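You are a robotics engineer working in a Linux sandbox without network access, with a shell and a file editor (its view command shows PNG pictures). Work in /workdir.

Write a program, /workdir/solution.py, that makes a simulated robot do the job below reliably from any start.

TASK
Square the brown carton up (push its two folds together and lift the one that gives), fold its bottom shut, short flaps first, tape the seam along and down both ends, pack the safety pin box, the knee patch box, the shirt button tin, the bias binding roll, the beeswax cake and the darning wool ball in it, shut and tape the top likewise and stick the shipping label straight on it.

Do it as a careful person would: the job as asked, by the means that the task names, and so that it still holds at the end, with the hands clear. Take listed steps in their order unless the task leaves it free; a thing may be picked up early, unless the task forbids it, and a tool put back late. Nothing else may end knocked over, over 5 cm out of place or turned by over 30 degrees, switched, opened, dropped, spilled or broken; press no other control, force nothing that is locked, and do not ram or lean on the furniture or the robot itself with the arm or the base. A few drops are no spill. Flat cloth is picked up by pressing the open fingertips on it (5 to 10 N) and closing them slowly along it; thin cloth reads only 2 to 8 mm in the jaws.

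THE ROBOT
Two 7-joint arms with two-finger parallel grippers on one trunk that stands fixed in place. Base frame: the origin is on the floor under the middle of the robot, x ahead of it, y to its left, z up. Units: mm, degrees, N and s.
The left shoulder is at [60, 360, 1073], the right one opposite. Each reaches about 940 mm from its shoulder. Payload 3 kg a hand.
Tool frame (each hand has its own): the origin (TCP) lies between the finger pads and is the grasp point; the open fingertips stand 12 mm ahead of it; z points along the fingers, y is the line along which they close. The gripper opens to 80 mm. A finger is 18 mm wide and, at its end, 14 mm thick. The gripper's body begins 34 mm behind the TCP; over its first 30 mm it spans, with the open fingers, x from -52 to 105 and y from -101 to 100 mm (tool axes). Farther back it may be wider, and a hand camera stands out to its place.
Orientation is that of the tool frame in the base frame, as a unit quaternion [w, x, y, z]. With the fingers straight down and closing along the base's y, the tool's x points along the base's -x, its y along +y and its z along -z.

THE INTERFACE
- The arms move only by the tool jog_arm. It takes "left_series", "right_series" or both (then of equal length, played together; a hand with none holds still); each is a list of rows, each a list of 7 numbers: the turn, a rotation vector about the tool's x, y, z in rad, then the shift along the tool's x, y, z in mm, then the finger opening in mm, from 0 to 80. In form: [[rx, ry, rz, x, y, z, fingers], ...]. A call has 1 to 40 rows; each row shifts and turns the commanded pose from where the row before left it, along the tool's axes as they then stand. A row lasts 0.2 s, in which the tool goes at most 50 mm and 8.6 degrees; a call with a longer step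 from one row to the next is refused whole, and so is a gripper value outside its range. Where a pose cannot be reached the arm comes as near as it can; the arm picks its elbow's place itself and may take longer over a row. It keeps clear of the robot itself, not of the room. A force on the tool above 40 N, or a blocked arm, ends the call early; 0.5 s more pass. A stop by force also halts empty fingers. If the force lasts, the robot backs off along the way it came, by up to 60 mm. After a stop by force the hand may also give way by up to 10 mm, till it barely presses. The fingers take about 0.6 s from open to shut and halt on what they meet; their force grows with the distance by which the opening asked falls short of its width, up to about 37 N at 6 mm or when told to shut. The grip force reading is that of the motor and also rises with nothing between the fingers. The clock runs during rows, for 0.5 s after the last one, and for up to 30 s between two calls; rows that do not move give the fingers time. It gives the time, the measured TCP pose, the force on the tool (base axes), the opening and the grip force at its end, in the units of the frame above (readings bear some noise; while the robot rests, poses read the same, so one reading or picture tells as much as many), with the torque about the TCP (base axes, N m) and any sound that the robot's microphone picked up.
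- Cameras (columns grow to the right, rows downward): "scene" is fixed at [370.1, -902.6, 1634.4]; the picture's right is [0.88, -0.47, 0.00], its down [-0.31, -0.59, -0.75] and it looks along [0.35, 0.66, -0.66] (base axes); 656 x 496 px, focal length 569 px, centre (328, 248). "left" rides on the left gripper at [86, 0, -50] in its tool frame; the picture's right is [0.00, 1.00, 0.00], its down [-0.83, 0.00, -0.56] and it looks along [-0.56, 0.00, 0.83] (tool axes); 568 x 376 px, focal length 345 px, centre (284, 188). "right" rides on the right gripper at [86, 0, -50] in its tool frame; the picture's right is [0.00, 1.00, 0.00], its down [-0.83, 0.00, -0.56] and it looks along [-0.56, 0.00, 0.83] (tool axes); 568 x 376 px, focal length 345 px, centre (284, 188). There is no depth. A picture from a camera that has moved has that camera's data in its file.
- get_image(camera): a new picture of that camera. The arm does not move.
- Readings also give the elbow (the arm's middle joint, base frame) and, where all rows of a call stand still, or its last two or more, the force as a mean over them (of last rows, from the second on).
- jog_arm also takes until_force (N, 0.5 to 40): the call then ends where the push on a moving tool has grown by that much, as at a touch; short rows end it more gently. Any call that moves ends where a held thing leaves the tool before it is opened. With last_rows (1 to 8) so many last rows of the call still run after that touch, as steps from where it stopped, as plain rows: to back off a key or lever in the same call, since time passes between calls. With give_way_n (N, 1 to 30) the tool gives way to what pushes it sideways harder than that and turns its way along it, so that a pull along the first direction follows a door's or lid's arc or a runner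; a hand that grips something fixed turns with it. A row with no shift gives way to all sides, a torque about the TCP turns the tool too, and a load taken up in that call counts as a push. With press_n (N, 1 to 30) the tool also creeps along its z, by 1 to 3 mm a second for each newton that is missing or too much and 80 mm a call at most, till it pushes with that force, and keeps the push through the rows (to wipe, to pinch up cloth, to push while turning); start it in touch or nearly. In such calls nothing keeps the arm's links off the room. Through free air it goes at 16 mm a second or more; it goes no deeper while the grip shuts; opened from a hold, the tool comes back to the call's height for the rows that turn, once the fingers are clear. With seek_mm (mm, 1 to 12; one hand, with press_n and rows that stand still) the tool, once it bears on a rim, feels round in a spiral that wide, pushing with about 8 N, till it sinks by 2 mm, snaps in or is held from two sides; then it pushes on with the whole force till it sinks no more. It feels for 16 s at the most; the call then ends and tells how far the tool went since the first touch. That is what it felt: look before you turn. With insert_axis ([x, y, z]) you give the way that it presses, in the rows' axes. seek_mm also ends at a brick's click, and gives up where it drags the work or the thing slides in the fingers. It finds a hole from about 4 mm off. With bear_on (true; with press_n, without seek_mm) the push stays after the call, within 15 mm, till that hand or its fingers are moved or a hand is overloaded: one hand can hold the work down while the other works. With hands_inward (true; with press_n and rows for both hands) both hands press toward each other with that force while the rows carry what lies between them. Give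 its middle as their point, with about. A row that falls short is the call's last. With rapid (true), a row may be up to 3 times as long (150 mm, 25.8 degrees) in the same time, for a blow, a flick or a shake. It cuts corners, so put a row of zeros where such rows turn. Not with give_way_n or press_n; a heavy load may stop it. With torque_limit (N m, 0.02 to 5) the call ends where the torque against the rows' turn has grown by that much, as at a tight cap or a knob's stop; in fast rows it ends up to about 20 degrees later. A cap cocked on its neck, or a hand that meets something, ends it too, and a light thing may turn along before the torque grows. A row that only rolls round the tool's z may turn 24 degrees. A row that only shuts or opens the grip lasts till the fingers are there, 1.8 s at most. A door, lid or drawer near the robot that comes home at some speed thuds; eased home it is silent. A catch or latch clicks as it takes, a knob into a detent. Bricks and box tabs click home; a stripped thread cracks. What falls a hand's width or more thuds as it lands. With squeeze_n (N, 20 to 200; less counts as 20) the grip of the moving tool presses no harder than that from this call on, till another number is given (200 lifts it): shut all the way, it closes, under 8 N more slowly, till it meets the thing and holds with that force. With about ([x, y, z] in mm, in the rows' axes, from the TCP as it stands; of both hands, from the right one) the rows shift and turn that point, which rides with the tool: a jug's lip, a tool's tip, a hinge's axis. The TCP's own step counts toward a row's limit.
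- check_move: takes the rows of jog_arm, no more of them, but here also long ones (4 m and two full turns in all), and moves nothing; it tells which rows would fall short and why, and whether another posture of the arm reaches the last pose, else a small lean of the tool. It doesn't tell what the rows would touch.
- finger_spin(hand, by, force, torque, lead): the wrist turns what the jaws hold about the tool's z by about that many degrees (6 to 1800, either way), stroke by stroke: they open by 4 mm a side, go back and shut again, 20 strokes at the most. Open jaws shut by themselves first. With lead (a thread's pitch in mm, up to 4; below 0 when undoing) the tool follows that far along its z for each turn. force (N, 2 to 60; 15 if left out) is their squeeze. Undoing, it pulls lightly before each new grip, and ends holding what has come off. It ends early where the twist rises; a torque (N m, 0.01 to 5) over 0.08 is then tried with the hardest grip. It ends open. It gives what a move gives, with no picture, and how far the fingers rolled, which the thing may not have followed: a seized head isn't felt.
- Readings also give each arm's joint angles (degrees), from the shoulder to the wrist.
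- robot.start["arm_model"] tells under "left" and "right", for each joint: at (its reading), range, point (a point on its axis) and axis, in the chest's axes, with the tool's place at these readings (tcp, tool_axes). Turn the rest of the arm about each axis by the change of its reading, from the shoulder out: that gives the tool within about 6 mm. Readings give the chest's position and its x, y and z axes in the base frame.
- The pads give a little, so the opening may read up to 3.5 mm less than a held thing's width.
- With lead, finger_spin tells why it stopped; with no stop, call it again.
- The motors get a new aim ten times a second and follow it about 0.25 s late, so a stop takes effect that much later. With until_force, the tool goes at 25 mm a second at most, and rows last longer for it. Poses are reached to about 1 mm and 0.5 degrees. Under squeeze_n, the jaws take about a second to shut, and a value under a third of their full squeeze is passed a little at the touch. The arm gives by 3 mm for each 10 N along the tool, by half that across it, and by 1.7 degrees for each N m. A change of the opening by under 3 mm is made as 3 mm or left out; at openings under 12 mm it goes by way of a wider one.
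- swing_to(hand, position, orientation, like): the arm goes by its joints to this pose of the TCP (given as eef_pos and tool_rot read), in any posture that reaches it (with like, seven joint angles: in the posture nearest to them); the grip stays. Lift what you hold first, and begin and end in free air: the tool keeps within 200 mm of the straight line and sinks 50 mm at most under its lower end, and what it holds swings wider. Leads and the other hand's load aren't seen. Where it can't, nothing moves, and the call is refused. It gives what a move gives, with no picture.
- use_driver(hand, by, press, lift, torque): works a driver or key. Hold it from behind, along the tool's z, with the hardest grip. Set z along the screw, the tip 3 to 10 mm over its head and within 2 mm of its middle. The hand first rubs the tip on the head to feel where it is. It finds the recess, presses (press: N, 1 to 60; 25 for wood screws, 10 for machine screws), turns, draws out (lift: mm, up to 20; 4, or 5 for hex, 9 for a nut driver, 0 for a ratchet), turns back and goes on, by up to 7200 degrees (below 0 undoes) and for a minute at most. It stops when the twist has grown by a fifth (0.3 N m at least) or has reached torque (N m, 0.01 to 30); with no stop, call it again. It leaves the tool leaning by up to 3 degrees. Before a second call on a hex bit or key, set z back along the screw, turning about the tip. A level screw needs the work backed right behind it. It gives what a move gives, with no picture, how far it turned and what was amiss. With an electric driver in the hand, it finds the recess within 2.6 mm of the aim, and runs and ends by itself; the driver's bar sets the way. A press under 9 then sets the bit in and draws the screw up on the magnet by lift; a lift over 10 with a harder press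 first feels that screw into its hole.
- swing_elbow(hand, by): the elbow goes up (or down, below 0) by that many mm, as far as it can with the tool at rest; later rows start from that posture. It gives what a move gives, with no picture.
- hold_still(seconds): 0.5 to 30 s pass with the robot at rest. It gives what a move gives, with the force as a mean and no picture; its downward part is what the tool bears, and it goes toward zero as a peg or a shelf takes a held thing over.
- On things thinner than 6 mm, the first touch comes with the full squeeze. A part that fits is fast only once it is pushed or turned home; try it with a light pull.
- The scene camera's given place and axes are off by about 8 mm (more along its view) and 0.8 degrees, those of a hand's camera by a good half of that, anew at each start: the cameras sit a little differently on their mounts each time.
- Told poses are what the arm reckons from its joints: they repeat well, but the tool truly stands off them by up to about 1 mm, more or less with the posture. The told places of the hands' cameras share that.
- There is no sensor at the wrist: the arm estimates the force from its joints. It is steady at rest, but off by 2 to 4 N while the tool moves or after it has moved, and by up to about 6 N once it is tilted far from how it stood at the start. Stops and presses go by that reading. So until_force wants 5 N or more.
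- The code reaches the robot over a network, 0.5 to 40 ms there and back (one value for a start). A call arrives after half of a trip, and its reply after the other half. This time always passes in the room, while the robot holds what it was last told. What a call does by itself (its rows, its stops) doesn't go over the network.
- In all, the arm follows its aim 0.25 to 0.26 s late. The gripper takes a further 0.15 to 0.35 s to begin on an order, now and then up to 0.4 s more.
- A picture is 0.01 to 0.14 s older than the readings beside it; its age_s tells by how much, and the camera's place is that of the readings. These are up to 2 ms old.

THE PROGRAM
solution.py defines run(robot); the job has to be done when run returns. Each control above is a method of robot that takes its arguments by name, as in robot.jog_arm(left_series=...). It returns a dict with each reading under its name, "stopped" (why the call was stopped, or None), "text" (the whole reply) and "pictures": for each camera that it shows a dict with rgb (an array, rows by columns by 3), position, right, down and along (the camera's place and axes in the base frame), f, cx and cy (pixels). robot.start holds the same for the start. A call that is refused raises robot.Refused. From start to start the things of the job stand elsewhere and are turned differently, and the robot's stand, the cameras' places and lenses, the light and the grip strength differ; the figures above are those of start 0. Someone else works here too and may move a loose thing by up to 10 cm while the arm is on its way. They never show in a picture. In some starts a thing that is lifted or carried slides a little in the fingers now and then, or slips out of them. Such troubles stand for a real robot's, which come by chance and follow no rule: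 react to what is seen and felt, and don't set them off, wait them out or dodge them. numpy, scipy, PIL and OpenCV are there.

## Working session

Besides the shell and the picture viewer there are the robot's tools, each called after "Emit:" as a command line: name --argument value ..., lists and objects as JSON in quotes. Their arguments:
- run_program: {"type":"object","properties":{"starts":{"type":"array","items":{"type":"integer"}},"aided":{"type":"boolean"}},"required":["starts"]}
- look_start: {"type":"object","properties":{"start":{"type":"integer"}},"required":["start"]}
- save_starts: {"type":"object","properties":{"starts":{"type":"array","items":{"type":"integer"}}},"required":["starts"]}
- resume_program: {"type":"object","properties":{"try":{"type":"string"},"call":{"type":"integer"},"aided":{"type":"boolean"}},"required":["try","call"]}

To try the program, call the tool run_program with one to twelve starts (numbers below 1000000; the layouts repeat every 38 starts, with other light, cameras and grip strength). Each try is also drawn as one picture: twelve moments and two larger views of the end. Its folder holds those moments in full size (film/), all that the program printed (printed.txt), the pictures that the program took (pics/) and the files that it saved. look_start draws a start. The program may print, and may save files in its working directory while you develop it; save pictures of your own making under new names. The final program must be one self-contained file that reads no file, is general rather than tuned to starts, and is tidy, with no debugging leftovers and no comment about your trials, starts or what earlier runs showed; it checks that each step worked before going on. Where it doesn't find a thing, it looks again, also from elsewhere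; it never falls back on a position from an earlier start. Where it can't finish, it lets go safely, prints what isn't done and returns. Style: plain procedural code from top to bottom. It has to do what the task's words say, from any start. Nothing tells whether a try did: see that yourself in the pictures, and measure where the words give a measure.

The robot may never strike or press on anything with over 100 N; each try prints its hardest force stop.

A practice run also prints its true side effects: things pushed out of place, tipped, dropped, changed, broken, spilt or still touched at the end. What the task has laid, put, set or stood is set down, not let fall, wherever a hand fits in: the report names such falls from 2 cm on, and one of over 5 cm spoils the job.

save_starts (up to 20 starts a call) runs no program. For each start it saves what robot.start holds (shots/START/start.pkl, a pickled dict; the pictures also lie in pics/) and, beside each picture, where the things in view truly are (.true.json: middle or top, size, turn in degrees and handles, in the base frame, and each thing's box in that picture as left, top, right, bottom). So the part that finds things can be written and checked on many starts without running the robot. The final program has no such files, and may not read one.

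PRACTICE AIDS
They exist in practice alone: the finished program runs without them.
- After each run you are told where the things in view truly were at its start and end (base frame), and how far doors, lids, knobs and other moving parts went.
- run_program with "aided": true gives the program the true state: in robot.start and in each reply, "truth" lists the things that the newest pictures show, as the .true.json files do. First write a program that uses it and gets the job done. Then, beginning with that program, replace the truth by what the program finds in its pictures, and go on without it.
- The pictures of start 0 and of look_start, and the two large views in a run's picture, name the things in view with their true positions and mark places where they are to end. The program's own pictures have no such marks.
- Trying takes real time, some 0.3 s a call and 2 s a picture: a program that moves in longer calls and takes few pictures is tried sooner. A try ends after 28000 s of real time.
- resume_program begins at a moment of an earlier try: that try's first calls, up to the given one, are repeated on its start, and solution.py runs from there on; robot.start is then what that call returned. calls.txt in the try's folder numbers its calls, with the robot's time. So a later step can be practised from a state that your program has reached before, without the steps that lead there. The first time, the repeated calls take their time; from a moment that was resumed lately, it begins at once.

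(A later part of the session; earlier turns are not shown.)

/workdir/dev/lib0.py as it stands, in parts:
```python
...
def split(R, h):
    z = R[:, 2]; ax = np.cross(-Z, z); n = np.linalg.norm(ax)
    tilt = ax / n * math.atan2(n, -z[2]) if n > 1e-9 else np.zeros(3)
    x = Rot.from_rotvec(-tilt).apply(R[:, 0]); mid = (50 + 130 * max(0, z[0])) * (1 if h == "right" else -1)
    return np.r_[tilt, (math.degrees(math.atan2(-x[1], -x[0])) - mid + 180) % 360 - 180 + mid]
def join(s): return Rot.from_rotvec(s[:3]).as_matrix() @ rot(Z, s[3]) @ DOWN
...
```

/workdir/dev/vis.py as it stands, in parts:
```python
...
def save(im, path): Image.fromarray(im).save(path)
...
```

Emit:
run_program --starts '[236,267,269,272,275,282,286,287,290,292,294,295]' --aided false

```text
start 236: the program ran to its end; ended at 867 s after 413 calls; force stops 0; side effects: none; picture: runs/122_start236/film.png
truly, at the start (base frame, mm): brown carton middle [655.0, 56.0, 882.0], turned -54.0 degrees; safety pin box middle [681.0, 374.0, 896.0], turned -27.0 degrees; brown carton inside top [623.0, 33.0, 958.0], turned -54.0 degrees; knee patch box middle [760.0, 327.0, 898.0], turned -35.0 degrees; shirt button tin middle [839.0, 280.0, 897.0], turned -27.0 degrees; bias binding roll middle [728.0, 453.0, 899.0], turned -35.0 degrees; beeswax cake middle [807.0, 406.0, 896.0], turned -27.0 degrees; darning wool ball middle [886.0, 359.0, 901.0], turned -35.0 degrees; shipping label middle [669.0, -505.0, 955.0], turned -89.0 degrees; brown carton back bottom flap middle [675.0, -115.0, 891.0], turned to 0.0 degrees (shut 90.0, open 0.0); brown carton right bottom flap middle [699.0, -141.0, 884.0], turned to -0.0 degrees (shut 90.0, open 0.0); brown carton back wall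 middle [743.0, -65.0, 891.0], turned to 178.0 degrees (shut 90.0, open 0.0); brown carton front bottom flap middle [587.0, 7.0, 882.0], turned to 0.0 degrees (shut 90.0, open 0.0); brown carton left bottom flap middle [570.0, 37.0, 888.0], turned to 0.0 degrees (shut 90.0, open 0.0); brown carton left wall middle [635.0, 84.0, 888.0], turned to 2.0 degrees (shut 90.0, open 0.0); brown carton back top flap middle [811.0, -16.0, 891.0], turned to 0.0 degrees (shut 90.0, open 0.0)
truly, at the end (base frame, mm): brown carton middle [684.0, -4.0, 927.0], turned -83.0 degrees; shipping label middle [609.0, -13.0, 975.0], turned 6.0 degrees; label feeder middle [694.0, -505.0, 917.0], turned -89.0 degrees; repair ticket middle [620.0, 610.0, 881.0], turned -90.0 degrees
truly, parts that move: brown carton back bottom flap turns from 90 (shut) to 0 (open) degrees: 0 at the start, -10.3 to 90.3 on the way, 90 at the end; brown carton right bottom flap turns from 90 (shut) to 0 (open) degrees: -0 at the start, -0 to 90 on the way, 89.7 at the end; brown carton back wall turns from 90 (shut) to 0 (open) degrees: 178 at the start, 89.5 to 178 on the way, 90.1 at the end; brown carton front bottom flap turns from 90 (shut) to 0 (open) degrees: 0 at the start, -7.2 to 90.3 on the way, 90 at the end; brown carton left bottom flap turns from 90 (shut) to 0 (open) degrees: 0 at the start, 0 to 90 on the way, 89.7 at the end; brown carton left wall turns from 90 (shut) to 0 (open) degrees: 2 at the start, 2 to 90.5 on the way, 89.9 at the end; brown carton back top flap turns from 90 (shut) to 0 (open) degrees: 0 at the start, -109.7 to 90.3 on the way, 90.3 at the end; brown carton left top flap turns from 90 (shut) to 0 (open) degrees: 0 at the start, -47.4 to 90 on the way, 90 at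 the end
The carton is packed, taped and labelled.

start 267: the program ran to its end; ended at 901 s after 430 calls; force stops 0; side effects: none; picture: runs/122_start267/film.png
truly, at the start (base frame, mm): brown carton middle [646.0, -92.0, 882.0], turned -75.0 degrees; safety pin box middle [740.0, 130.0, 896.0], turned 24.0 degrees; brown carton inside top [608.0, -102.0, 958.0], turned -75.0 degrees; knee patch box middle [826.0, 161.0, 898.0], turned 16.0 degrees; shirt button tin middle [913.0, 192.0, 897.0], turned 24.0 degrees; bias binding roll middle [709.0, 217.0, 899.0], turned 16.0 degrees; beeswax cake middle [796.0, 248.0, 896.0], turned 24.0 degrees; darning wool ball middle [882.0, 278.0, 901.0], turned 16.0 degrees; shipping label middle [610.0, -585.0, 955.0], turned -111.0 degrees; brown carton back bottom flap middle [604.0, -259.0, 891.0], turned to 0.0 degrees (shut 90.0, open 0.0); brown carton front bottom flap middle [565.0, -114.0, 882.0], turned to 0.0 degrees (shut 90.0, open 0.0); brown carton left bottom flap middle [559.0, -79.0, 888.0], turned to 0.0 degrees (shut 90.0, open 0.0); brown carton back wall middle [685.0, -237.0, 891.0], turned to 178.0 degrees (shut 90.0, open 0.0); brown carton left wall middle [637.0, -58.0, 888.0], turned to 2.0 degrees (shut 90.0, open 0.0); rubber stamp middle [670.0, 510.0, 919.0], turned -90.0 degrees; repair ticket middle [570.0, 510.0, 881.0], turned -90.0 degrees
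truly, at the end (base frame, mm): brown carton middle [671.0, -39.0, 927.0], turned -86.0 degrees; shipping label middle [595.0, -41.0, 975.0], turned 4.0 degrees; repair ticket middle [570.0, 510.0, 881.0], turned -90.0 degrees; gummed tape dispenser lever middle [705.0, 672.0, 1066.0], turned to -0.0 degrees (shut 0.0, open 65.0); teal tape gun middle [653.0, -434.0, 909.0], turned 0.0 degrees; label feeder middle [634.0, -595.0, 917.0], turned -111.0 degrees; rubber stamp middle [670.0, 510.0, 919.0], turned -90.0 degrees; brown carton right top flap middle [600.0, -118.0, 969.0], turned to 90.0 degrees (shut 90.0, open 0.0); brown carton right wall middle [603.0, -156.0, 927.0], turned to 90.0 degrees (shut 90.0, open 0.0)
truly, parts that move: brown carton back bottom flap turns from 90 (shut) to 0 (open) degrees: 0 at the start, -10.7 to 90.1 on the way, 90 at the end; brown carton front bottom flap turns from 90 (shut) to 0 (open) degrees: 0 at the start, -7.2 to 90.2 on the way, 90 at the end; brown carton left bottom flap turns from 90 (shut) to 0 (open) degrees: 0 at the start, 0 to 89.8 on the way, 89.7 at the end; brown carton back wall turns from 90 (shut) to 0 (open) degrees: 178 at the start, 89.6 to 178 on the way, 90 at the end; brown carton left wall turns from 90 (shut) to 0 (open) degrees: 2 at the start, 2 to 90.4 on the way, 90 at the end; brown carton left top flap turns from 90 (shut) to 0 (open) degrees: 0 at the start, -47.4 to 90 on the way, 90 at the end; brown carton back top flap turns from 90 (shut) to 0 (open) degrees: 0 at the start, -109.9 to 90.3 on the way, 90.3 at the end; gummed tape dispenser lever turns from 0 (shut) to 65 (open) degrees: -0 at the start, -0 to -0 on the way, -0 at the end
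The carton is packed, taped and labelled.

start 269: the program ran to its end; ended at 854 s after 397 calls; force stops 0; side effects: none; picture: runs/122_start269/film.png
truly, at the start (base frame, mm): brown carton middle [714.0, 76.0, 882.0], turned -80.0 degrees; safety pin box middle [862.0, 448.0, 896.0], turned -157.0 degrees; brown carton inside top [675.0, 69.0, 958.0], turned -80.0 degrees; knee patch box middle [774.0, 418.0, 898.0], turned -165.0 degrees; shirt button tin middle [687.0, 389.0, 897.0], turned -157.0 degrees; bias binding roll middle [891.0, 361.0, 899.0], turned -165.0 degrees; beeswax cake middle [804.0, 331.0, 896.0], turned -157.0 degrees; darning wool ball middle [717.0, 302.0, 901.0], turned -165.0 degrees; shipping label middle [722.0, -508.0, 955.0], turned -102.0 degrees; brown carton back bottom flap middle [657.0, -87.0, 891.0], turned to 0.0 degrees (shut 90.0, open 0.0); brown carton right bottom flap middle [667.0, -120.0, 884.0], turned to -0.0 degrees (shut 90.0, open 0.0); brown carton front bottom flap middle [631.0, 61.0, 882.0], turned to 0.0 degrees (shut 90.0, open 0.0); brown carton back wall middle [740.0, -72.0, 891.0], turned to 178.0 degrees (shut 90.0, open 0.0); brown carton left bottom flap middle [629.0, 96.0, 888.0], turned to 0.0 degrees (shut 90.0, open 0.0); brown carton right wall middle [746.0, -107.0, 884.0], turned to 2.0 degrees (shut 90.0, open 0.0); brown carton left wall middle [707.0, 110.0, 888.0], turned to 2.0 degrees (shut 90.0, open 0.0)
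truly, at the end (base frame, mm): brown carton middle [737.0, -10.0, 927.0], turned -84.0 degrees; shipping label middle [659.0, -14.0, 975.0], turned 6.0 degrees
truly, parts that move: brown carton back bottom flap turns from 90 (shut) to 0 (open) degrees: 0 at the start, -11.6 to 90.1 on the way, 90 at the end; brown carton right bottom flap turns from 90 (shut) to 0 (open) degrees: -0 at the start, -0 to 89.9 on the way, 89.7 at the end; brown carton front bottom flap turns from 90 (shut) to 0 (open) degrees: 0 at the start, -6.5 to 90.2 on the way, 90 at the end; brown carton back wall turns from 90 (shut) to 0 (open) degrees: 178 at the start, 89.5 to 178 on the way, 90.1 at the end; brown carton left bottom flap turns from 90 (shut) to 0 (open) degrees: 0 at the start, 0 to 89.9 on the way, 89.7 at the end; brown carton right wall turns from 90 (shut) to 0 (open) degrees: 2 at the start, 2 to 90.5 on the way, 89.9 at the end; brown carton left wall turns from 90 (shut) to 0 (open) degrees: 2 at the start, 2 to 90.5 on the way, 89.9 at the end; brown carton back top flap turns from 90 (shut) to 0 (open) degrees: 0 at the start, -110.2 to 90.3 on the way, 90.3 at the end
Once more: a thing slipped out of the fingers.
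The carton is packed, taped and labelled.

start 272: the program ran to its end; ended at 834 s after 397 calls; force stops 0; side effects: none; picture: runs/122_start272/film.png
truly, at the start (base frame, mm): brown carton middle [658.0, 21.0, 882.0], turned -81.0 degrees; safety pin box middle [856.0, 322.0, 896.0], turned 176.0 degrees; brown carton inside top [619.0, 14.0, 958.0], turned -81.0 degrees; knee patch box middle [765.0, 335.0, 898.0], turned 168.0 degrees; shirt button tin middle [674.0, 348.0, 897.0], turned 176.0 degrees; bias binding roll middle [844.0, 231.0, 899.0], turned 168.0 degrees; beeswax cake middle [752.0, 244.0, 896.0], turned 176.0 degrees; darning wool ball middle [661.0, 257.0, 901.0], turned 168.0 degrees; shipping label middle [691.0, -504.0, 955.0], turned -88.0 degrees; brown carton back bottom flap middle [599.0, -141.0, 891.0], turned to 0.0 degrees (shut 90.0, open 0.0); brown carton back wall middle [682.0, -127.0, 891.0], turned to 178.0 degrees (shut 90.0, open 0.0); teal tape gun middle [708.0, -340.0, 909.0], turned -2.0 degrees; brown carton back top flap middle [765.0, -114.0, 891.0], turned to 0.0 degrees (shut 90.0, open 0.0); brown carton front bottom flap middle [575.0, 7.0, 882.0], turned to 0.0 degrees (shut 90.0, open 0.0); brown carton left bottom flap middle [573.0, 43.0, 888.0], turned to 0.0 degrees (shut 90.0, open 0.0); label feeder middle [717.0, -503.0, 917.0], turned -88.0 degrees
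truly, at the end (base frame, mm): brown carton middle [689.0, -4.0, 927.0], turned -84.0 degrees; shipping label middle [614.0, -13.0, 975.0], turned 7.0 degrees; label feeder middle [717.0, -503.0, 917.0], turned -88.0 degrees
truly, parts that move: brown carton back bottom flap turns from 90 (shut) to 0 (open) degrees: 0 at the start, -10 to 90.3 on the way, 90 at the end; brown carton back wall turns from 90 (shut) to 0 (open) degrees: 178 at the start, 89.6 to 178 on the way, 90.1 at the end; brown carton back top flap turns from 90 (shut) to 0 (open) degrees: 0 at the start, -109.4 to 90.3 on the way, 90.3 at the end; brown carton front bottom flap turns from 90 (shut) to 0 (open) degrees: 0 at the start, -6.5 to 90.3 on the way, 90 at the end; brown carton left bottom flap turns from 90 (shut) to 0 (open) degrees: 0 at the start, 0 to 90 on the way, 89.7 at the end; brown carton right top flap turns from 90 (shut) to 0 (open) degrees: -0 at the start, -47.4 to 90 on the way, 90 at the end; brown carton right wall turns from 90 (shut) to 0 (open) degrees: 2 at the start, 2 to 90.4 on the way, 89.9 at the end; brown carton front top flap turns from 90 (shut) to 0 (open) degrees: 0 at the start, -109.5 to 90.3 on the way, 90.3 at the end
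The carton is packed, taped and labelled.

start 275: the program ran to its end; ended at 893 s after 419 calls; force stops 0; side effects: none; picture: runs/122_start275/film.png
truly, at the start (base frame, mm): brown carton middle [550.0, -35.0, 882.0], turned 30.0 degrees; safety pin box middle [529.0, 238.0, 896.0], turned 10.0 degrees; brown carton inside top [569.0, -69.0, 958.0], turned 30.0 degrees; knee patch box middle [620.0, 248.0, 898.0], turned 2.0 degrees; shirt button tin middle [711.0, 258.0, 897.0], turned 10.0 degrees; bias binding roll middle [519.0, 330.0, 899.0], turned 2.0 degrees; beeswax cake middle [610.0, 340.0, 896.0], turned 10.0 degrees; darning wool ball middle [701.0, 350.0, 901.0], turned 2.0 degrees; shipping label middle [506.0, -598.0, 955.0], turned -120.0 degrees; order tray middle [615.0, 294.0, 887.0], turned 6.0 degrees; brown carton left bottom flap middle [559.0, -122.0, 888.0], turned to 0.0 degrees (shut 90.0, open 0.0); brown carton front bottom flap middle [591.0, -108.0, 882.0], turned to 0.0 degrees (shut 90.0, open 0.0); brown carton back top flap middle [638.0, 112.0, 891.0], turned to 0.0 degrees (shut 90.0, open 0.0); brown carton left wall middle [519.0, -53.0, 888.0], turned to 2.0 degrees (shut 90.0, open 0.0); brown carton front top flap middle [508.0, 38.0, 882.0], turned to 0.0 degrees (shut 90.0, open 0.0); brown carton right top flap middle [670.0, 126.0, 884.0], turned to -0.0 degrees (shut 90.0, open 0.0)
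truly, at the end (base frame, mm): brown carton middle [671.0, -4.0, 927.0], turned -83.0 degrees; shipping label middle [594.0, -11.0, 975.0], turned 7.0 degrees; label feeder middle [528.0, -611.0, 917.0], turned -120.0 degrees; teal tape gun middle [664.0, -442.0, 909.0], turned -4.0 degrees; order tray middle [613.0, 290.0, 887.0], turned 5.0 degrees
truly, parts that move: brown carton left bottom flap turns from 90 (shut) to 0 (open) degrees: 0 at the start, 0 to 90 on the way, 89.7 at the end; brown carton front bottom flap turns from 90 (shut) to 0 (open) degrees: 0 at the start, -6.9 to 90.3 on the way, 90 at the end; brown carton back top flap turns from 90 (shut) to 0 (open) degrees: 0 at the start, -110.5 to 90.3 on the way, 90.3 at the end; brown carton left wall turns from 90 (shut) to 0 (open) degrees: 2 at the start, 2 to 90.3 on the way, 89.9 at the end; brown carton front top flap turns from 90 (shut) to 0 (open) degrees: 0 at the start, -108.1 to 90.3 on the way, 90.3 at the end; brown carton right top flap turns from 90 (shut) to 0 (open) degrees: -0 at the start, -47.4 to 90 on the way, 90 at the end; brown carton back bottom flap turns from 90 (shut) to 0 (open) degrees: 0 at the start, -11.9 to 90.3 on the way, 90 at the end; brown carton left top flap turns from 90 (shut) to 0 (open) degrees: 0 at the start, -47.1 to 90 on the way, 90 at the end
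The carton is packed, taped and labelled.

start 282: the program ran to its end; ended at 892 s after 417 calls; force stops 0; side effects: none; picture: runs/122_start282/film.png
truly, at the start (base frame, mm): brown carton middle [604.0, -55.0, 882.0], turned -28.0 degrees; safety pin box middle [560.0, 278.0, 896.0], turned -18.0 degrees; brown carton inside top [586.0, -90.0, 958.0], turned -28.0 degrees; knee patch box middle [645.0, 244.0, 898.0], turned -26.0 degrees; shirt button tin middle [731.0, 210.0, 897.0], turned -18.0 degrees; bias binding roll middle [594.0, 363.0, 899.0], turned -26.0 degrees; beeswax cake middle [680.0, 329.0, 896.0], turned -18.0 degrees; darning wool ball middle [765.0, 295.0, 901.0], turned -26.0 degrees; shipping label middle [585.0, -606.0, 955.0], turned -65.0 degrees; brown carton left bottom flap middle [536.0, -110.0, 888.0], turned to 0.0 degrees (shut 90.0, open 0.0); brown carton front bottom flap middle [565.0, -129.0, 882.0], turned to 0.0 degrees (shut 90.0, open 0.0); brown carton left wall middle [573.0, -39.0, 888.0], turned to 2.0 degrees (shut 90.0, open 0.0); brown carton back bottom flap middle [698.0, -199.0, 891.0], turned to 0.0 degrees (shut 90.0, open 0.0); brown carton right bottom flap middle [731.0, -212.0, 884.0], turned to -0.0 degrees (shut 90.0, open 0.0); brown carton back wall middle [737.0, -125.0, 891.0], turned to 178.0 degrees (shut 90.0, open 0.0); brown carton left top flap middle [611.0, 32.0, 888.0], turned to 0.0 degrees (shut 90.0, open 0.0)
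truly, at the end (base frame, mm): brown carton middle [671.0, -2.0, 927.0], turned -83.0 degrees; shipping label middle [597.0, -13.0, 975.0], turned 7.0 degrees; teal tape gun middle [594.0, -419.0, 909.0], turned 0.0 degrees; label feeder middle [609.0, -595.0, 917.0], turned -65.0 degrees; order tray middle [662.0, 287.0, 887.0], turned -22.0 degrees
truly, parts that move: brown carton left bottom flap turns from 90 (shut) to 0 (open) degrees: 0 at the start, 0 to 90 on the way, 89.7 at the end; brown carton front bottom flap turns from 90 (shut) to 0 (open) degrees: 0 at the start, -7 to 90.3 on the way, 90 at the end; brown carton left wall turns from 90 (shut) to 0 (open) degrees: 2 at the start, 2 to 90.3 on the way, 89.9 at the end; brown carton back bottom flap turns from 90 (shut) to 0 (open) degrees: 0 at the start, -12.7 to 90.3 on the way, 90 at the end; brown carton right bottom flap turns from 90 (shut) to 0 (open) degrees: -0 at the start, -0 to 90 on the way, 89.7 at the end; brown carton back wall turns from 90 (shut) to 0 (open) degrees: 178 at the start, 89.7 to 178 on the way, 90.1 at the end; brown carton left top flap turns from 90 (shut) to 0 (open) degrees: 0 at the start, -47.1 to 90 on the way, 90 at the end; gummed tape dispenser lever turns from 0 (shut) to 65 (open) degrees: -0 at the start, -0 to -0 on the way, -0 at the end
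The carton is packed, taped and labelled.

start 286: the program ran to its end; ended at 823 s after 399 calls; force stops 0; side effects: none; picture: runs/122_start286/film.png
truly, at the start (base frame, mm): safety pin box middle [665.0, 319.0, 896.0], turned -75.0 degrees; brown carton inside top [595.0, -60.0, 958.0], turned -90.0 degrees; knee patch box middle [683.0, 228.0, 898.0], turned -83.0 degrees; shirt button tin middle [700.0, 138.0, 897.0], turned -75.0 degrees; bias binding roll middle [756.0, 336.0, 899.0], turned -83.0 degrees; beeswax cake middle [773.0, 246.0, 896.0], turned -75.0 degrees; darning wool ball middle [791.0, 155.0, 901.0], turned -83.0 degrees; shipping label middle [584.0, -560.0, 955.0], turned -90.0 degrees; brown carton back wall middle [635.0, -210.0, 891.0], turned to 178.0 degrees (shut 90.0, open 0.0); brown carton right wall middle [635.0, -245.0, 884.0], turned to 2.0 degrees (shut 90.0, open 0.0); brown carton back bottom flap middle [551.0, -210.0, 891.0], turned to 0.0 degrees (shut 90.0, open 0.0); brown carton back top flap middle [719.0, -210.0, 891.0], turned to 0.0 degrees (shut 90.0, open 0.0); brown carton right bottom flap middle [555.0, -245.0, 884.0], turned to -0.0 degrees (shut 90.0, open 0.0); brown carton right top flap middle [715.0, -245.0, 884.0], turned to -0.0 degrees (shut 90.0, open 0.0); teal tape gun middle [660.0, -420.0, 909.0], turned 0.0 degrees; rubber stamp middle [670.0, 510.0, 919.0], turned -90.0 degrees
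truly, at the end (base frame, mm): brown carton middle [672.0, -62.0, 927.0], turned -87.0 degrees; shipping label middle [596.0, -67.0, 975.0], turned 3.0 degrees; label feeder middle [610.0, -560.0, 917.0], turned -90.0 degrees; teal tape gun middle [661.0, -419.0, 909.0], turned 0.0 degrees; brown carton right top flap middle [599.0, -139.0, 969.0], turned to 90.0 degrees (shut 90.0, open 0.0); brown carton right wall middle [600.0, -177.0, 927.0], turned to 90.0 degrees (shut 90.0, open 0.0)
truly, parts that move: brown carton back wall turns from 90 (shut) to 0 (open) degrees: 178 at the start, 89.7 to 178 on the way, 90 at the end; brown carton right wall turns from 90 (shut) to 0 (open) degrees: 2 at the start, 2 to 90.3 on the way, 90 at the end; brown carton back bottom flap turns from 90 (shut) to 0 (open) degrees: 0 at the start, -10.5 to 90.3 on the way, 90 at the end; brown carton back top flap turns from 90 (shut) to 0 (open) degrees: 0 at the start, -110.1 to 90.3 on the way, 90.3 at the end; brown carton right bottom flap turns from 90 (shut) to 0 (open) degrees: -0 at the start, -0 to 90 on the way, 89.7 at the end; brown carton right top flap turns from 90 (shut) to 0 (open) degrees: -0 at the start, -47.7 to 90 on the way, 90 at the end; brown carton front bottom flap turns from 90 (shut) to 0 (open) degrees: 0 at the start, -7.2 to 90.3 on the way, 90 at the end; brown carton left top flap turns from 90 (shut) to 0 (open) degrees: 0 at the start, -47.1 to 90 on the way, 90 at the end
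The carton is packed, taped and labelled.

start 287: the program ran to its end; ended at 834 s after 399 calls; force stops 0; side effects: none; picture: runs/122_start287/film.png
truly, at the start (base frame, mm): brown carton middle [685.0, -110.0, 882.0], turned -90.0 degrees; safety pin box middle [875.0, 211.0, 896.0], turned 166.0 degrees; brown carton inside top [645.0, -110.0, 958.0], turned -90.0 degrees; knee patch box middle [787.0, 239.0, 898.0], turned 158.0 degrees; shirt button tin middle [699.0, 267.0, 897.0], turned 166.0 degrees; bias binding roll middle [847.0, 123.0, 899.0], turned 158.0 degrees; beeswax cake middle [759.0, 151.0, 896.0], turned 166.0 degrees; darning wool ball middle [671.0, 179.0, 901.0], turned 158.0 degrees; shipping label middle [634.0, -610.0, 955.0], turned -90.0 degrees; brown carton back bottom flap middle [601.0, -260.0, 891.0], turned to 0.0 degrees (shut 90.0, open 0.0); brown carton right bottom flap middle [605.0, -295.0, 884.0], turned to -0.0 degrees (shut 90.0, open 0.0); brown carton back wall middle [685.0, -260.0, 891.0], turned to 178.0 degrees (shut 90.0, open 0.0); brown carton right wall middle [685.0, -295.0, 884.0], turned to 2.0 degrees (shut 90.0, open 0.0); brown carton front bottom flap middle [601.0, -110.0, 882.0], turned to 0.0 degrees (shut 90.0, open 0.0); brown carton left bottom flap middle [605.0, -75.0, 888.0], turned to 0.0 degrees (shut 90.0, open 0.0); brown carton back top flap middle [769.0, -260.0, 891.0], turned to 0.0 degrees (shut 90.0, open 0.0)
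truly, at the end (base frame, mm): brown carton middle [682.0, -17.0, 927.0], turned -85.0 degrees; shipping label middle [604.0, -24.0, 975.0], turned 5.0 degrees; repair ticket middle [620.0, 460.0, 881.0], turned -90.0 degrees; gummed tape dispenser lever middle [755.0, 622.0, 1066.0], turned to -0.0 degrees (shut 0.0, open 65.0); label feeder middle [660.0, -610.0, 917.0], turned -90.0 degrees; rubber stamp middle [720.0, 460.0, 919.0], turned -90.0 degrees
truly, parts that move: brown carton back bottom flap turns from 90 (shut) to 0 (open) degrees: 0 at the start, -11 to 90.2 on the way, 90 at the end; brown carton right bottom flap turns from 90 (shut) to 0 (open) degrees: -0 at the start, -0 to 90 on the way, 89.7 at the end; brown carton back wall turns from 90 (shut) to 0 (open) degrees: 178 at the start, 89.5 to 178 on the way, 90.1 at the end; brown carton right wall turns from 90 (shut) to 0 (open) degrees: 2 at the start, 2 to 90.5 on the way, 89.9 at the end; brown carton front bottom flap turns from 90 (shut) to 0 (open) degrees: 0 at the start, -7.6 to 90.3 on the way, 90 at the end; brown carton left bottom flap turns from 90 (shut) to 0 (open) degrees: 0 at the start, 0 to 90 on the way, 89.7 at the end; brown carton back top flap turns from 90 (shut) to 0 (open) degrees: 0 at the start, -110.3 to 90.3 on the way, 90.3 at the end; gummed tape dispenser lever turns from 0 (shut) to 65 (open) degrees: -0 at the start, -0 to -0 on the way, -0 at the end
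The carton is packed, taped and labelled.

start 290: the program ran to its end; ended at 841 s after 402 calls; force stops 0; side effects: none; picture: runs/122_start290/film.png
truly, at the start (base frame, mm): brown carton middle [680.0, -1.0, 882.0], turned -74.0 degrees; safety pin box middle [827.0, 334.0, 896.0], turned 158.0 degrees; brown carton inside top [642.0, -12.0, 958.0], turned -74.0 degrees; knee patch box middle [744.0, 374.0, 898.0], turned 150.0 degrees; shirt button tin middle [661.0, 413.0, 897.0], turned 158.0 degrees; bias binding roll middle [787.0, 251.0, 899.0], turned 150.0 degrees; beeswax cake middle [704.0, 291.0, 896.0], turned 158.0 degrees; darning wool ball middle [621.0, 331.0, 901.0], turned 150.0 degrees; shipping label middle [670.0, -535.0, 955.0], turned -91.0 degrees; order tray middle [724.0, 332.0, 887.0], turned 154.0 degrees; brown carton back bottom flap middle [641.0, -168.0, 891.0], turned to 0.0 degrees (shut 90.0, open 0.0); brown carton back wall middle [721.0, -145.0, 891.0], turned to 178.0 degrees (shut 90.0, open 0.0); brown carton front bottom flap middle [599.0, -24.0, 882.0], turned to 0.0 degrees (shut 90.0, open 0.0); brown carton left bottom flap middle [593.0, 11.0, 888.0], turned to 0.0 degrees (shut 90.0, open 0.0); repair ticket middle [620.0, 560.0, 881.0], turned -90.0 degrees; rubber stamp middle [720.0, 560.0, 919.0], turned -90.0 degrees
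truly, at the end (base frame, mm): brown carton middle [685.0, -5.0, 927.0], turned -84.0 degrees; shipping label middle [608.0, -15.0, 975.0], turned 6.0 degrees; repair ticket middle [620.0, 560.0, 881.0], turned -90.0 degrees; label feeder middle [696.0, -535.0, 917.0], turned -91.0 degrees
truly, parts that move: brown carton back bottom flap turns from 90 (shut) to 0 (open) degrees: 0 at the start, -12.5 to 90.2 on the way, 90 at the end; brown carton back wall turns from 90 (shut) to 0 (open) degrees: 178 at the start, 89.6 to 178 on the way, 90.1 at the end; brown carton front bottom flap turns from 90 (shut) to 0 (open) degrees: 0 at the start, -6.9 to 90.3 on the way, 90 at the end; brown carton left bottom flap turns from 90 (shut) to 0 (open) degrees: 0 at the start, 0 to 90 on the way, 89.7 at the end; brown carton left wall turns from 90 (shut) to 0 (open) degrees: 2 at the start, 2 to 90.4 on the way, 89.9 at the end; brown carton back top flap turns from 90 (shut) to 0 (open) degrees: 0 at the start, -110.3 to 90.3 on the way, 90.3 at the end; brown carton front top flap turns from 90 (shut) to 0 (open) degrees: 0 at the start, -109.1 to 90.3 on the way, 90.3 at the end; brown carton right bottom flap turns from 90 (shut) to 0 (open) degrees: -0 at the start, -0 to 90 on the way, 89.7 at the end
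Once more: a thing slipped out of the fingers.
The carton is packed, taped and labelled.

start 292: the program ran to its end; ended at 839 s after 401 calls; force stops 0; side effects: none; picture: runs/122_start292/film.png
truly, at the start (base frame, mm): brown carton middle [703.0, -57.0, 882.0], turned -80.0 degrees; safety pin box middle [926.0, 324.0, 896.0], turned -164.0 degrees; brown carton inside top [664.0, -64.0, 958.0], turned -80.0 degrees; knee patch box middle [836.0, 305.0, 898.0], turned -172.0 degrees; shirt button tin middle [746.0, 287.0, 897.0], turned -164.0 degrees; bias binding roll middle [945.0, 233.0, 899.0], turned -172.0 degrees; beeswax cake middle [854.0, 215.0, 896.0], turned -164.0 degrees; darning wool ball middle [764.0, 197.0, 901.0], turned -172.0 degrees; shipping label middle [699.0, -570.0, 955.0], turned -109.0 degrees; brown carton back bottom flap middle [645.0, -219.0, 891.0], turned to 0.0 degrees (shut 90.0, open 0.0); brown carton back wall middle [728.0, -205.0, 891.0], turned to 178.0 degrees (shut 90.0, open 0.0); brown carton front bottom flap middle [620.0, -71.0, 882.0], turned to 0.0 degrees (shut 90.0, open 0.0); brown carton left bottom flap middle [619.0, -36.0, 888.0], turned to 0.0 degrees (shut 90.0, open 0.0); brown carton back top flap middle [811.0, -191.0, 891.0], turned to 0.0 degrees (shut 90.0, open 0.0); brown carton left wall middle [697.0, -23.0, 888.0], turned to 2.0 degrees (shut 90.0, open 0.0); teal tape gun middle [710.0, -419.0, 909.0], turned 0.0 degrees
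truly, at the end (base frame, mm): brown carton middle [688.0, -4.0, 927.0], turned -83.0 degrees; shipping label middle [611.0, -15.0, 975.0], turned 7.0 degrees
truly, parts that move: brown carton back bottom flap turns from 90 (shut) to 0 (open) degrees: 0 at the start, -10 to 90.3 on the way, 90 at the end; brown carton back wall turns from 90 (shut) to 0 (open) degrees: 178 at the start, 89.5 to 178 on the way, 89.9 at the end; brown carton front bottom flap turns from 90 (shut) to 0 (open) degrees: 0 at the start, -6.8 to 90.3 on the way, 90 at the end; brown carton left bottom flap turns from 90 (shut) to 0 (open) degrees: 0 at the start, 0 to 90 on the way, 89.7 at the end; brown carton back top flap turns from 90 (shut) to 0 (open) degrees: 0 at the start, -110.2 to 90.3 on the way, 90.3 at the end; brown carton left wall turns from 90 (shut) to 0 (open) degrees: 2 at the start, 2 to 90.5 on the way, 90.1 at the end; brown carton right bottom flap turns from 90 (shut) to 0 (open) degrees: -0 at the start, -0 to 90 on the way, 89.7 at the end; brown carton right wall turns from 90 (shut) to 0 (open) degrees: 2 at the start, 2 to 90.5 on the way, 90.1 at the end
The carton is packed, taped and labelled.

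start 294: the program ran to its end; ended at 948 s after 451 calls; force stops 0; side effects: none; picture: runs/122_start294/film.png
truly, at the start (base frame, mm): brown carton middle [708.0, -118.0, 882.0], turned -69.0 degrees; safety pin box middle [736.0, 183.0, 896.0], turned -7.0 degrees; brown carton inside top [671.0, -133.0, 958.0], turned -69.0 degrees; knee patch box middle [827.0, 165.0, 898.0], turned -15.0 degrees; shirt button tin middle [917.0, 146.0, 897.0], turned -7.0 degrees; bias binding roll middle [755.0, 273.0, 899.0], turned -15.0 degrees; beeswax cake middle [845.0, 255.0, 896.0], turned -7.0 degrees; darning wool ball middle [935.0, 237.0, 901.0], turned -15.0 degrees; shipping label middle [625.0, -626.0, 955.0], turned -78.0 degrees; brown carton front bottom flap middle [630.0, -149.0, 882.0], turned to 0.0 degrees (shut 90.0, open 0.0); brown carton left bottom flap middle [621.0, -115.0, 888.0], turned to 0.0 degrees (shut 90.0, open 0.0); brown carton back bottom flap middle [684.0, -288.0, 891.0], turned to 0.0 degrees (shut 90.0, open 0.0); brown carton left wall middle [696.0, -86.0, 888.0], turned to 2.0 degrees (shut 90.0, open 0.0); brown carton back wall middle [762.0, -258.0, 891.0], turned to 178.0 degrees (shut 90.0, open 0.0); brown carton left top flap middle [770.0, -57.0, 888.0], turned to 0.0 degrees (shut 90.0, open 0.0); brown carton front top flap middle [786.0, -88.0, 882.0], turned to 0.0 degrees (shut 90.0, open 0.0)
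truly, at the end (base frame, mm): brown carton middle [684.0, -7.0, 927.0], turned -84.0 degrees; shipping label middle [607.0, -15.0, 975.0], turned 5.0 degrees; repair ticket middle [620.0, 460.0, 881.0], turned -90.0 degrees; gummed tape dispenser lever middle [755.0, 622.0, 1066.0], turned to -0.0 degrees (shut 0.0, open 65.0); label feeder middle [650.0, -621.0, 917.0], turned -78.0 degrees; rubber stamp middle [720.0, 460.0, 919.0], turned -90.0 degrees
truly, parts that move: brown carton front bottom flap turns from 90 (shut) to 0 (open) degrees: 0 at the start, -6.8 to 90.3 on the way, 90 at the end; brown carton left bottom flap turns from 90 (shut) to 0 (open) degrees: 0 at the start, 0 to 90 on the way, 89.7 at the end; brown carton back bottom flap turns from 90 (shut) to 0 (open) degrees: 0 at the start, -12.3 to 90.3 on the way, 90 at the end; brown carton left wall turns from 90 (shut) to 0 (open) degrees: 2 at the start, 2 to 90.4 on the way, 89.8 at the end; brown carton back wall turns from 90 (shut) to 0 (open) degrees: 178 at the start, 89.6 to 178 on the way, 90.2 at the end; brown carton left top flap turns from 90 (shut) to 0 (open) degrees: 0 at the start, -47.5 to 90 on the way, 90 at the end; brown carton front top flap turns from 90 (shut) to 0 (open) degrees: 0 at the start, -109.6 to 90.3 on the way, 90.2 at the end; gummed tape dispenser lever turns from 0 (shut) to 65 (open) degrees: -0 at the start, -0 to -0 on the way, -0 at the end
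Once more: the fingers did not get the label.
The carton is packed, taped and labelled.

start 295: the program ran to its end; ended at 836 s after 395 calls; force stops 0; side effects: none; picture: runs/122_start295/film.png
truly, at the start (base frame, mm): brown carton middle [645.0, 76.0, 882.0], turned -78.0 degrees; safety pin box middle [845.0, 424.0, 896.0], turned -168.0 degrees; brown carton inside top [606.0, 68.0, 958.0], turned -78.0 degrees; knee patch box middle [754.0, 411.0, 898.0], turned -176.0 degrees; shirt button tin middle [663.0, 399.0, 897.0], turned -168.0 degrees; bias binding roll middle [857.0, 333.0, 899.0], turned -176.0 degrees; beeswax cake middle [766.0, 320.0, 896.0], turned -168.0 degrees; darning wool ball middle [675.0, 308.0, 901.0], turned -176.0 degrees; shipping label middle [600.0, -431.0, 955.0], turned -111.0 degrees; brown carton back bottom flap middle [594.0, -88.0, 891.0], turned to 0.0 degrees (shut 90.0, open 0.0); brown carton front bottom flap middle [563.0, 59.0, 882.0], turned to 0.0 degrees (shut 90.0, open 0.0); brown carton back wall middle [676.0, -70.0, 891.0], turned to 178.0 degrees (shut 90.0, open 0.0); brown carton left bottom flap middle [559.0, 94.0, 888.0], turned to 0.0 degrees (shut 90.0, open 0.0); brown carton left wall middle [637.0, 111.0, 888.0], turned to 2.0 degrees (shut 90.0, open 0.0); brown carton back top flap middle [758.0, -53.0, 891.0], turned to 0.0 degrees (shut 90.0, open 0.0); brown carton front top flap middle [727.0, 94.0, 882.0], turned to 0.0 degrees (shut 90.0, open 0.0)
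truly, at the end (base frame, mm): brown carton middle [678.0, 61.0, 927.0], turned -78.0 degrees; shipping label middle [601.0, 47.0, 975.0], turned 12.0 degrees; label feeder middle [624.0, -440.0, 917.0], turned -111.0 degrees; brown carton left wall middle [580.0, 155.0, 927.0], turned to 89.6 degrees (shut 90.0, open 0.0); button packet middle [610.0, -620.0, 883.0], turned -90.0 degrees; brown carton left top flap middle [588.0, 117.0, 969.0], turned to 90.0 degrees (shut 90.0, open 0.0)
truly, parts that move: brown carton back bottom flap turns from 90 (shut) to 0 (open) degrees: 0 at the start, -10.3 to 90.3 on the way, 90 at the end; brown carton front bottom flap turns from 90 (shut) to 0 (open) degrees: 0 at the start, -7 to 90.3 on the way, 90 at the end; brown carton back wall turns from 90 (shut) to 0 (open) degrees: 178 at the start, 89.5 to 178 on the way, 90.4 at the end; brown carton left bottom flap turns from 90 (shut) to 0 (open) degrees: 0 at the start, 0 to 90 on the way, 89.7 at the end; brown carton left wall turns from 90 (shut) to 0 (open) degrees: 2 at the start, 2 to 90.5 on the way, 89.6 at the end; brown carton back top flap turns from 90 (shut) to 0 (open) degrees: 0 at the start, -110.5 to 90.3 on the way, 90.3 at the end; brown carton front top flap turns from 90 (shut) to 0 (open) degrees: 0 at the start, -107.6 to 90.3 on the way, 90.3 at the end; brown carton right top flap turns from 90 (shut) to 0 (open) degrees: -0 at the start, -47.5 to 90 on the way, 90 at the end
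The carton is packed, taped and labelled.
```

```bash
cd /workdir && cmp solution.py runs/122_start295/solution.py && echo same && python3 - <<'E'
from PIL import Image, ImageDraw
import glob, difflib
ss=[236,267,269,272,275,282,286,287,290,292,294,295]
W=Image.new("RGB",(6*320,4*300))
for i,s in enumerate(ss):
    for k,h in enumerate(("left","right")):
        f=sorted(glob.glob(f"/workdir/runs/122_start{s}/pics/*_{h}.png"))[-1]
        im=Image.open(f).crop((130,30,450,310)); x,y=(i%3*2+k)*320,i//3*300
        W.paste(im,(x,y+18)); ImageDraw.Draw(W).text((x+4,y+3),f"{s} {f.split('/')[-1]}")
W.save("/tmp/m.png")
def seq(s): return [l.split() for l in open(f"/workdir/runs/122_start{s}/calls.txt") if l[0].isdigit()]
for s in (269,290,294):
    a,b=seq(s),seq(272); print(s)
    for op in difflib.SequenceMatcher(None,[x[3] for x in a],[x[3] for x in b],autojunk=False).get_opcodes():
        if op[0]!="equal" and op[2]-op[1]>2: print("  ",op, a[min(op[1],len(a)-1)][1], "".join(x[3][0] for x in a[op[1]:op[2]]))
for s in ss: print(s, [f.split('/')[-1][:-4] for f in sorted(glob.glob(f"/workdir/runs/122_start{s}/pics/*.png"))][-44:]) if s==272 else None
E
```

```text
same
269
   ('delete', 212, 231, 223, 223) 455.4 sgjjgjjjjjsgjjssggs
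290
   ('delete', 238, 257, 247, 247) 502.6 sgjjgjjjjjsgjjssggs
294
   ('delete', 29, 69, 29, 29) 62.1 jjjjjsgsgsjjjjjsgsgsjjjjjsgsgsjjjjjsgsgs
   ('replace', 239, 243, 197, 198) 495.7 jjjj
   ('delete', 412, 432, 374, 374) 856.7 jjjssggsjsgsgssjjjjj
272 ['109_right', '111_right', '113_right', '162_left', '163_right', '177_left', '178_right', '192_left', '193_right', '202_left', '203_right', '215_left', '216_right', '226_left', '227_right', '230_left', '236_left', '238_left', '241_left', '256_left', '259_left', '269_left', '272_left', '282_left', '285_left', '295_left', '298_left', '308_left', '311_left', '322_left', '323_right', '331_left', '332_right', '341_right', '343_right', '367_right', '369_right', '371_right', '416_left', '417_right', '421_right', '433_left', '445_left', '446_right']
```

View /tmp/m.png

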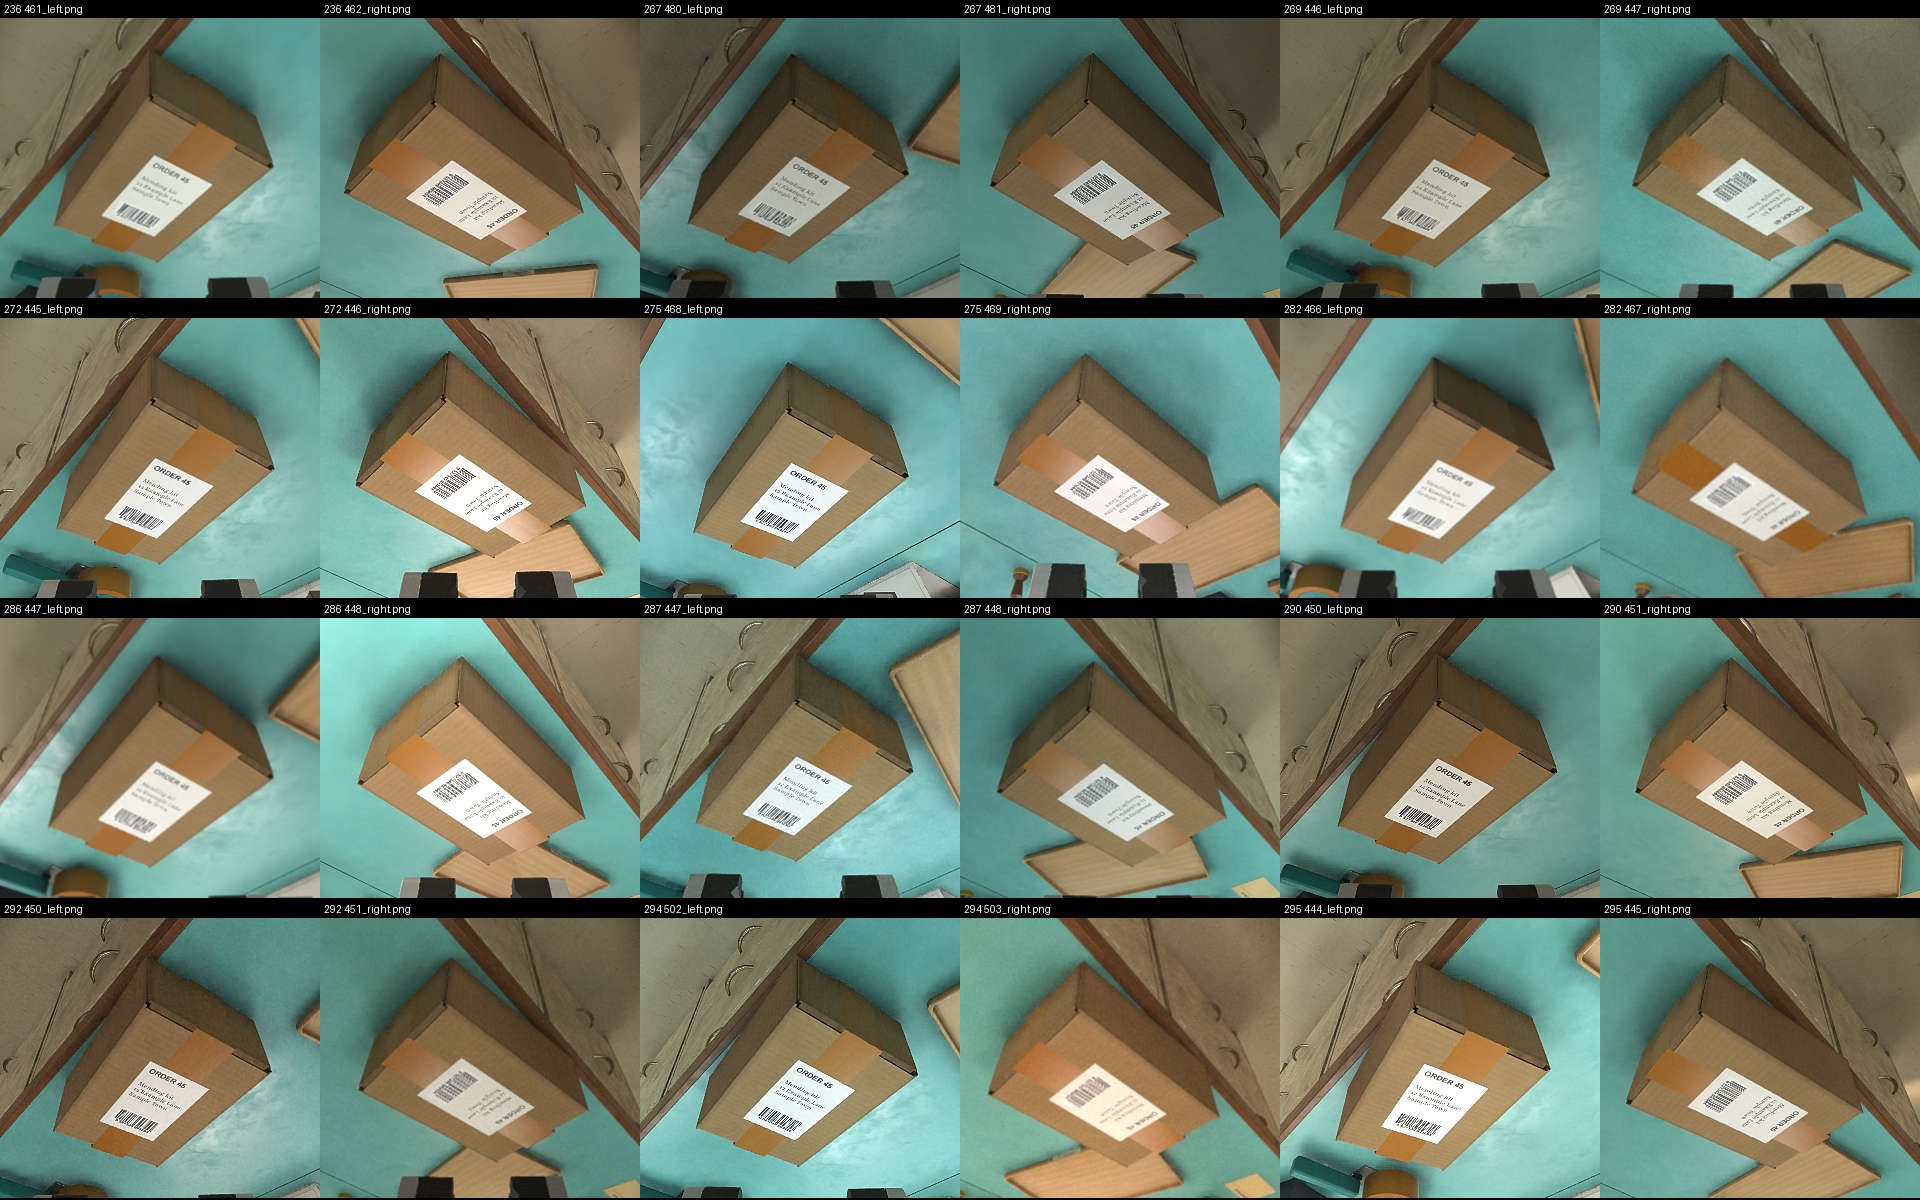

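```bash
cd /workdir && python3 - <<'E'
from PIL import Image, ImageDraw
import glob
ss=[236,267,269,272,275,282,286,287,290,292,294,295]
W=Image.new("RGB",(8*240,5*230))
def put(f,k,s):
    im=Image.open(f).crop((110,20,470,335)).resize((240,210)); x,y=k%8*240,k//8*230
    W.paste(im,(x,y+18)); ImageDraw.Draw(W).text((x+4,y+3),f"{s} {f.split('/')[-1]}")
k=0
for s in ss:
    fs=sorted(glob.glob(f"/workdir/runs/122_start{s}/pics/*.png")); n=[int(f.split('/')[-1][:3]) for f in fs]
    pairs=[i for i in range(3,len(fs)-1) if n[i+1]==n[i]+1 and "left" in fs[i] and "right" in fs[i+1]]
    gapi=[i for i in range(len(fs)) if n[i]>120 and n[i]-n[i-1]>38][0]
    put(fs[gapi],k,s); put(fs[gapi+1],k+1,s); put(fs[pairs[-4] if s!=294 else pairs[-5]],k+2,s); k+=3
    if s in (269,290): print(s,[f.split('/')[-1][:-4] for f in fs if 205<int(f.split('/')[-1][:3])<330])
W.save("/tmp/m.png")
E
```

```text
269 ['213_left', '214_right', '224_left', '225_right', '228_left', '231_left', '241_left', '244_left', '255_left', '258_left', '265_left', '270_left', '271_right', '275_left', '278_left', '288_left', '291_left', '301_left', '304_left', '314_left', '317_left', '327_left', '328_right']
290 ['215_left', '216_right', '226_left', '227_right', '230_left', '233_left', '243_left', '246_left', '256_left', '259_left', '269_left', '272_left', '282_left', '285_left', '293_left', '298_left', '299_right', '302_left', '305_left', '315_left', '318_left', '329_left']
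```

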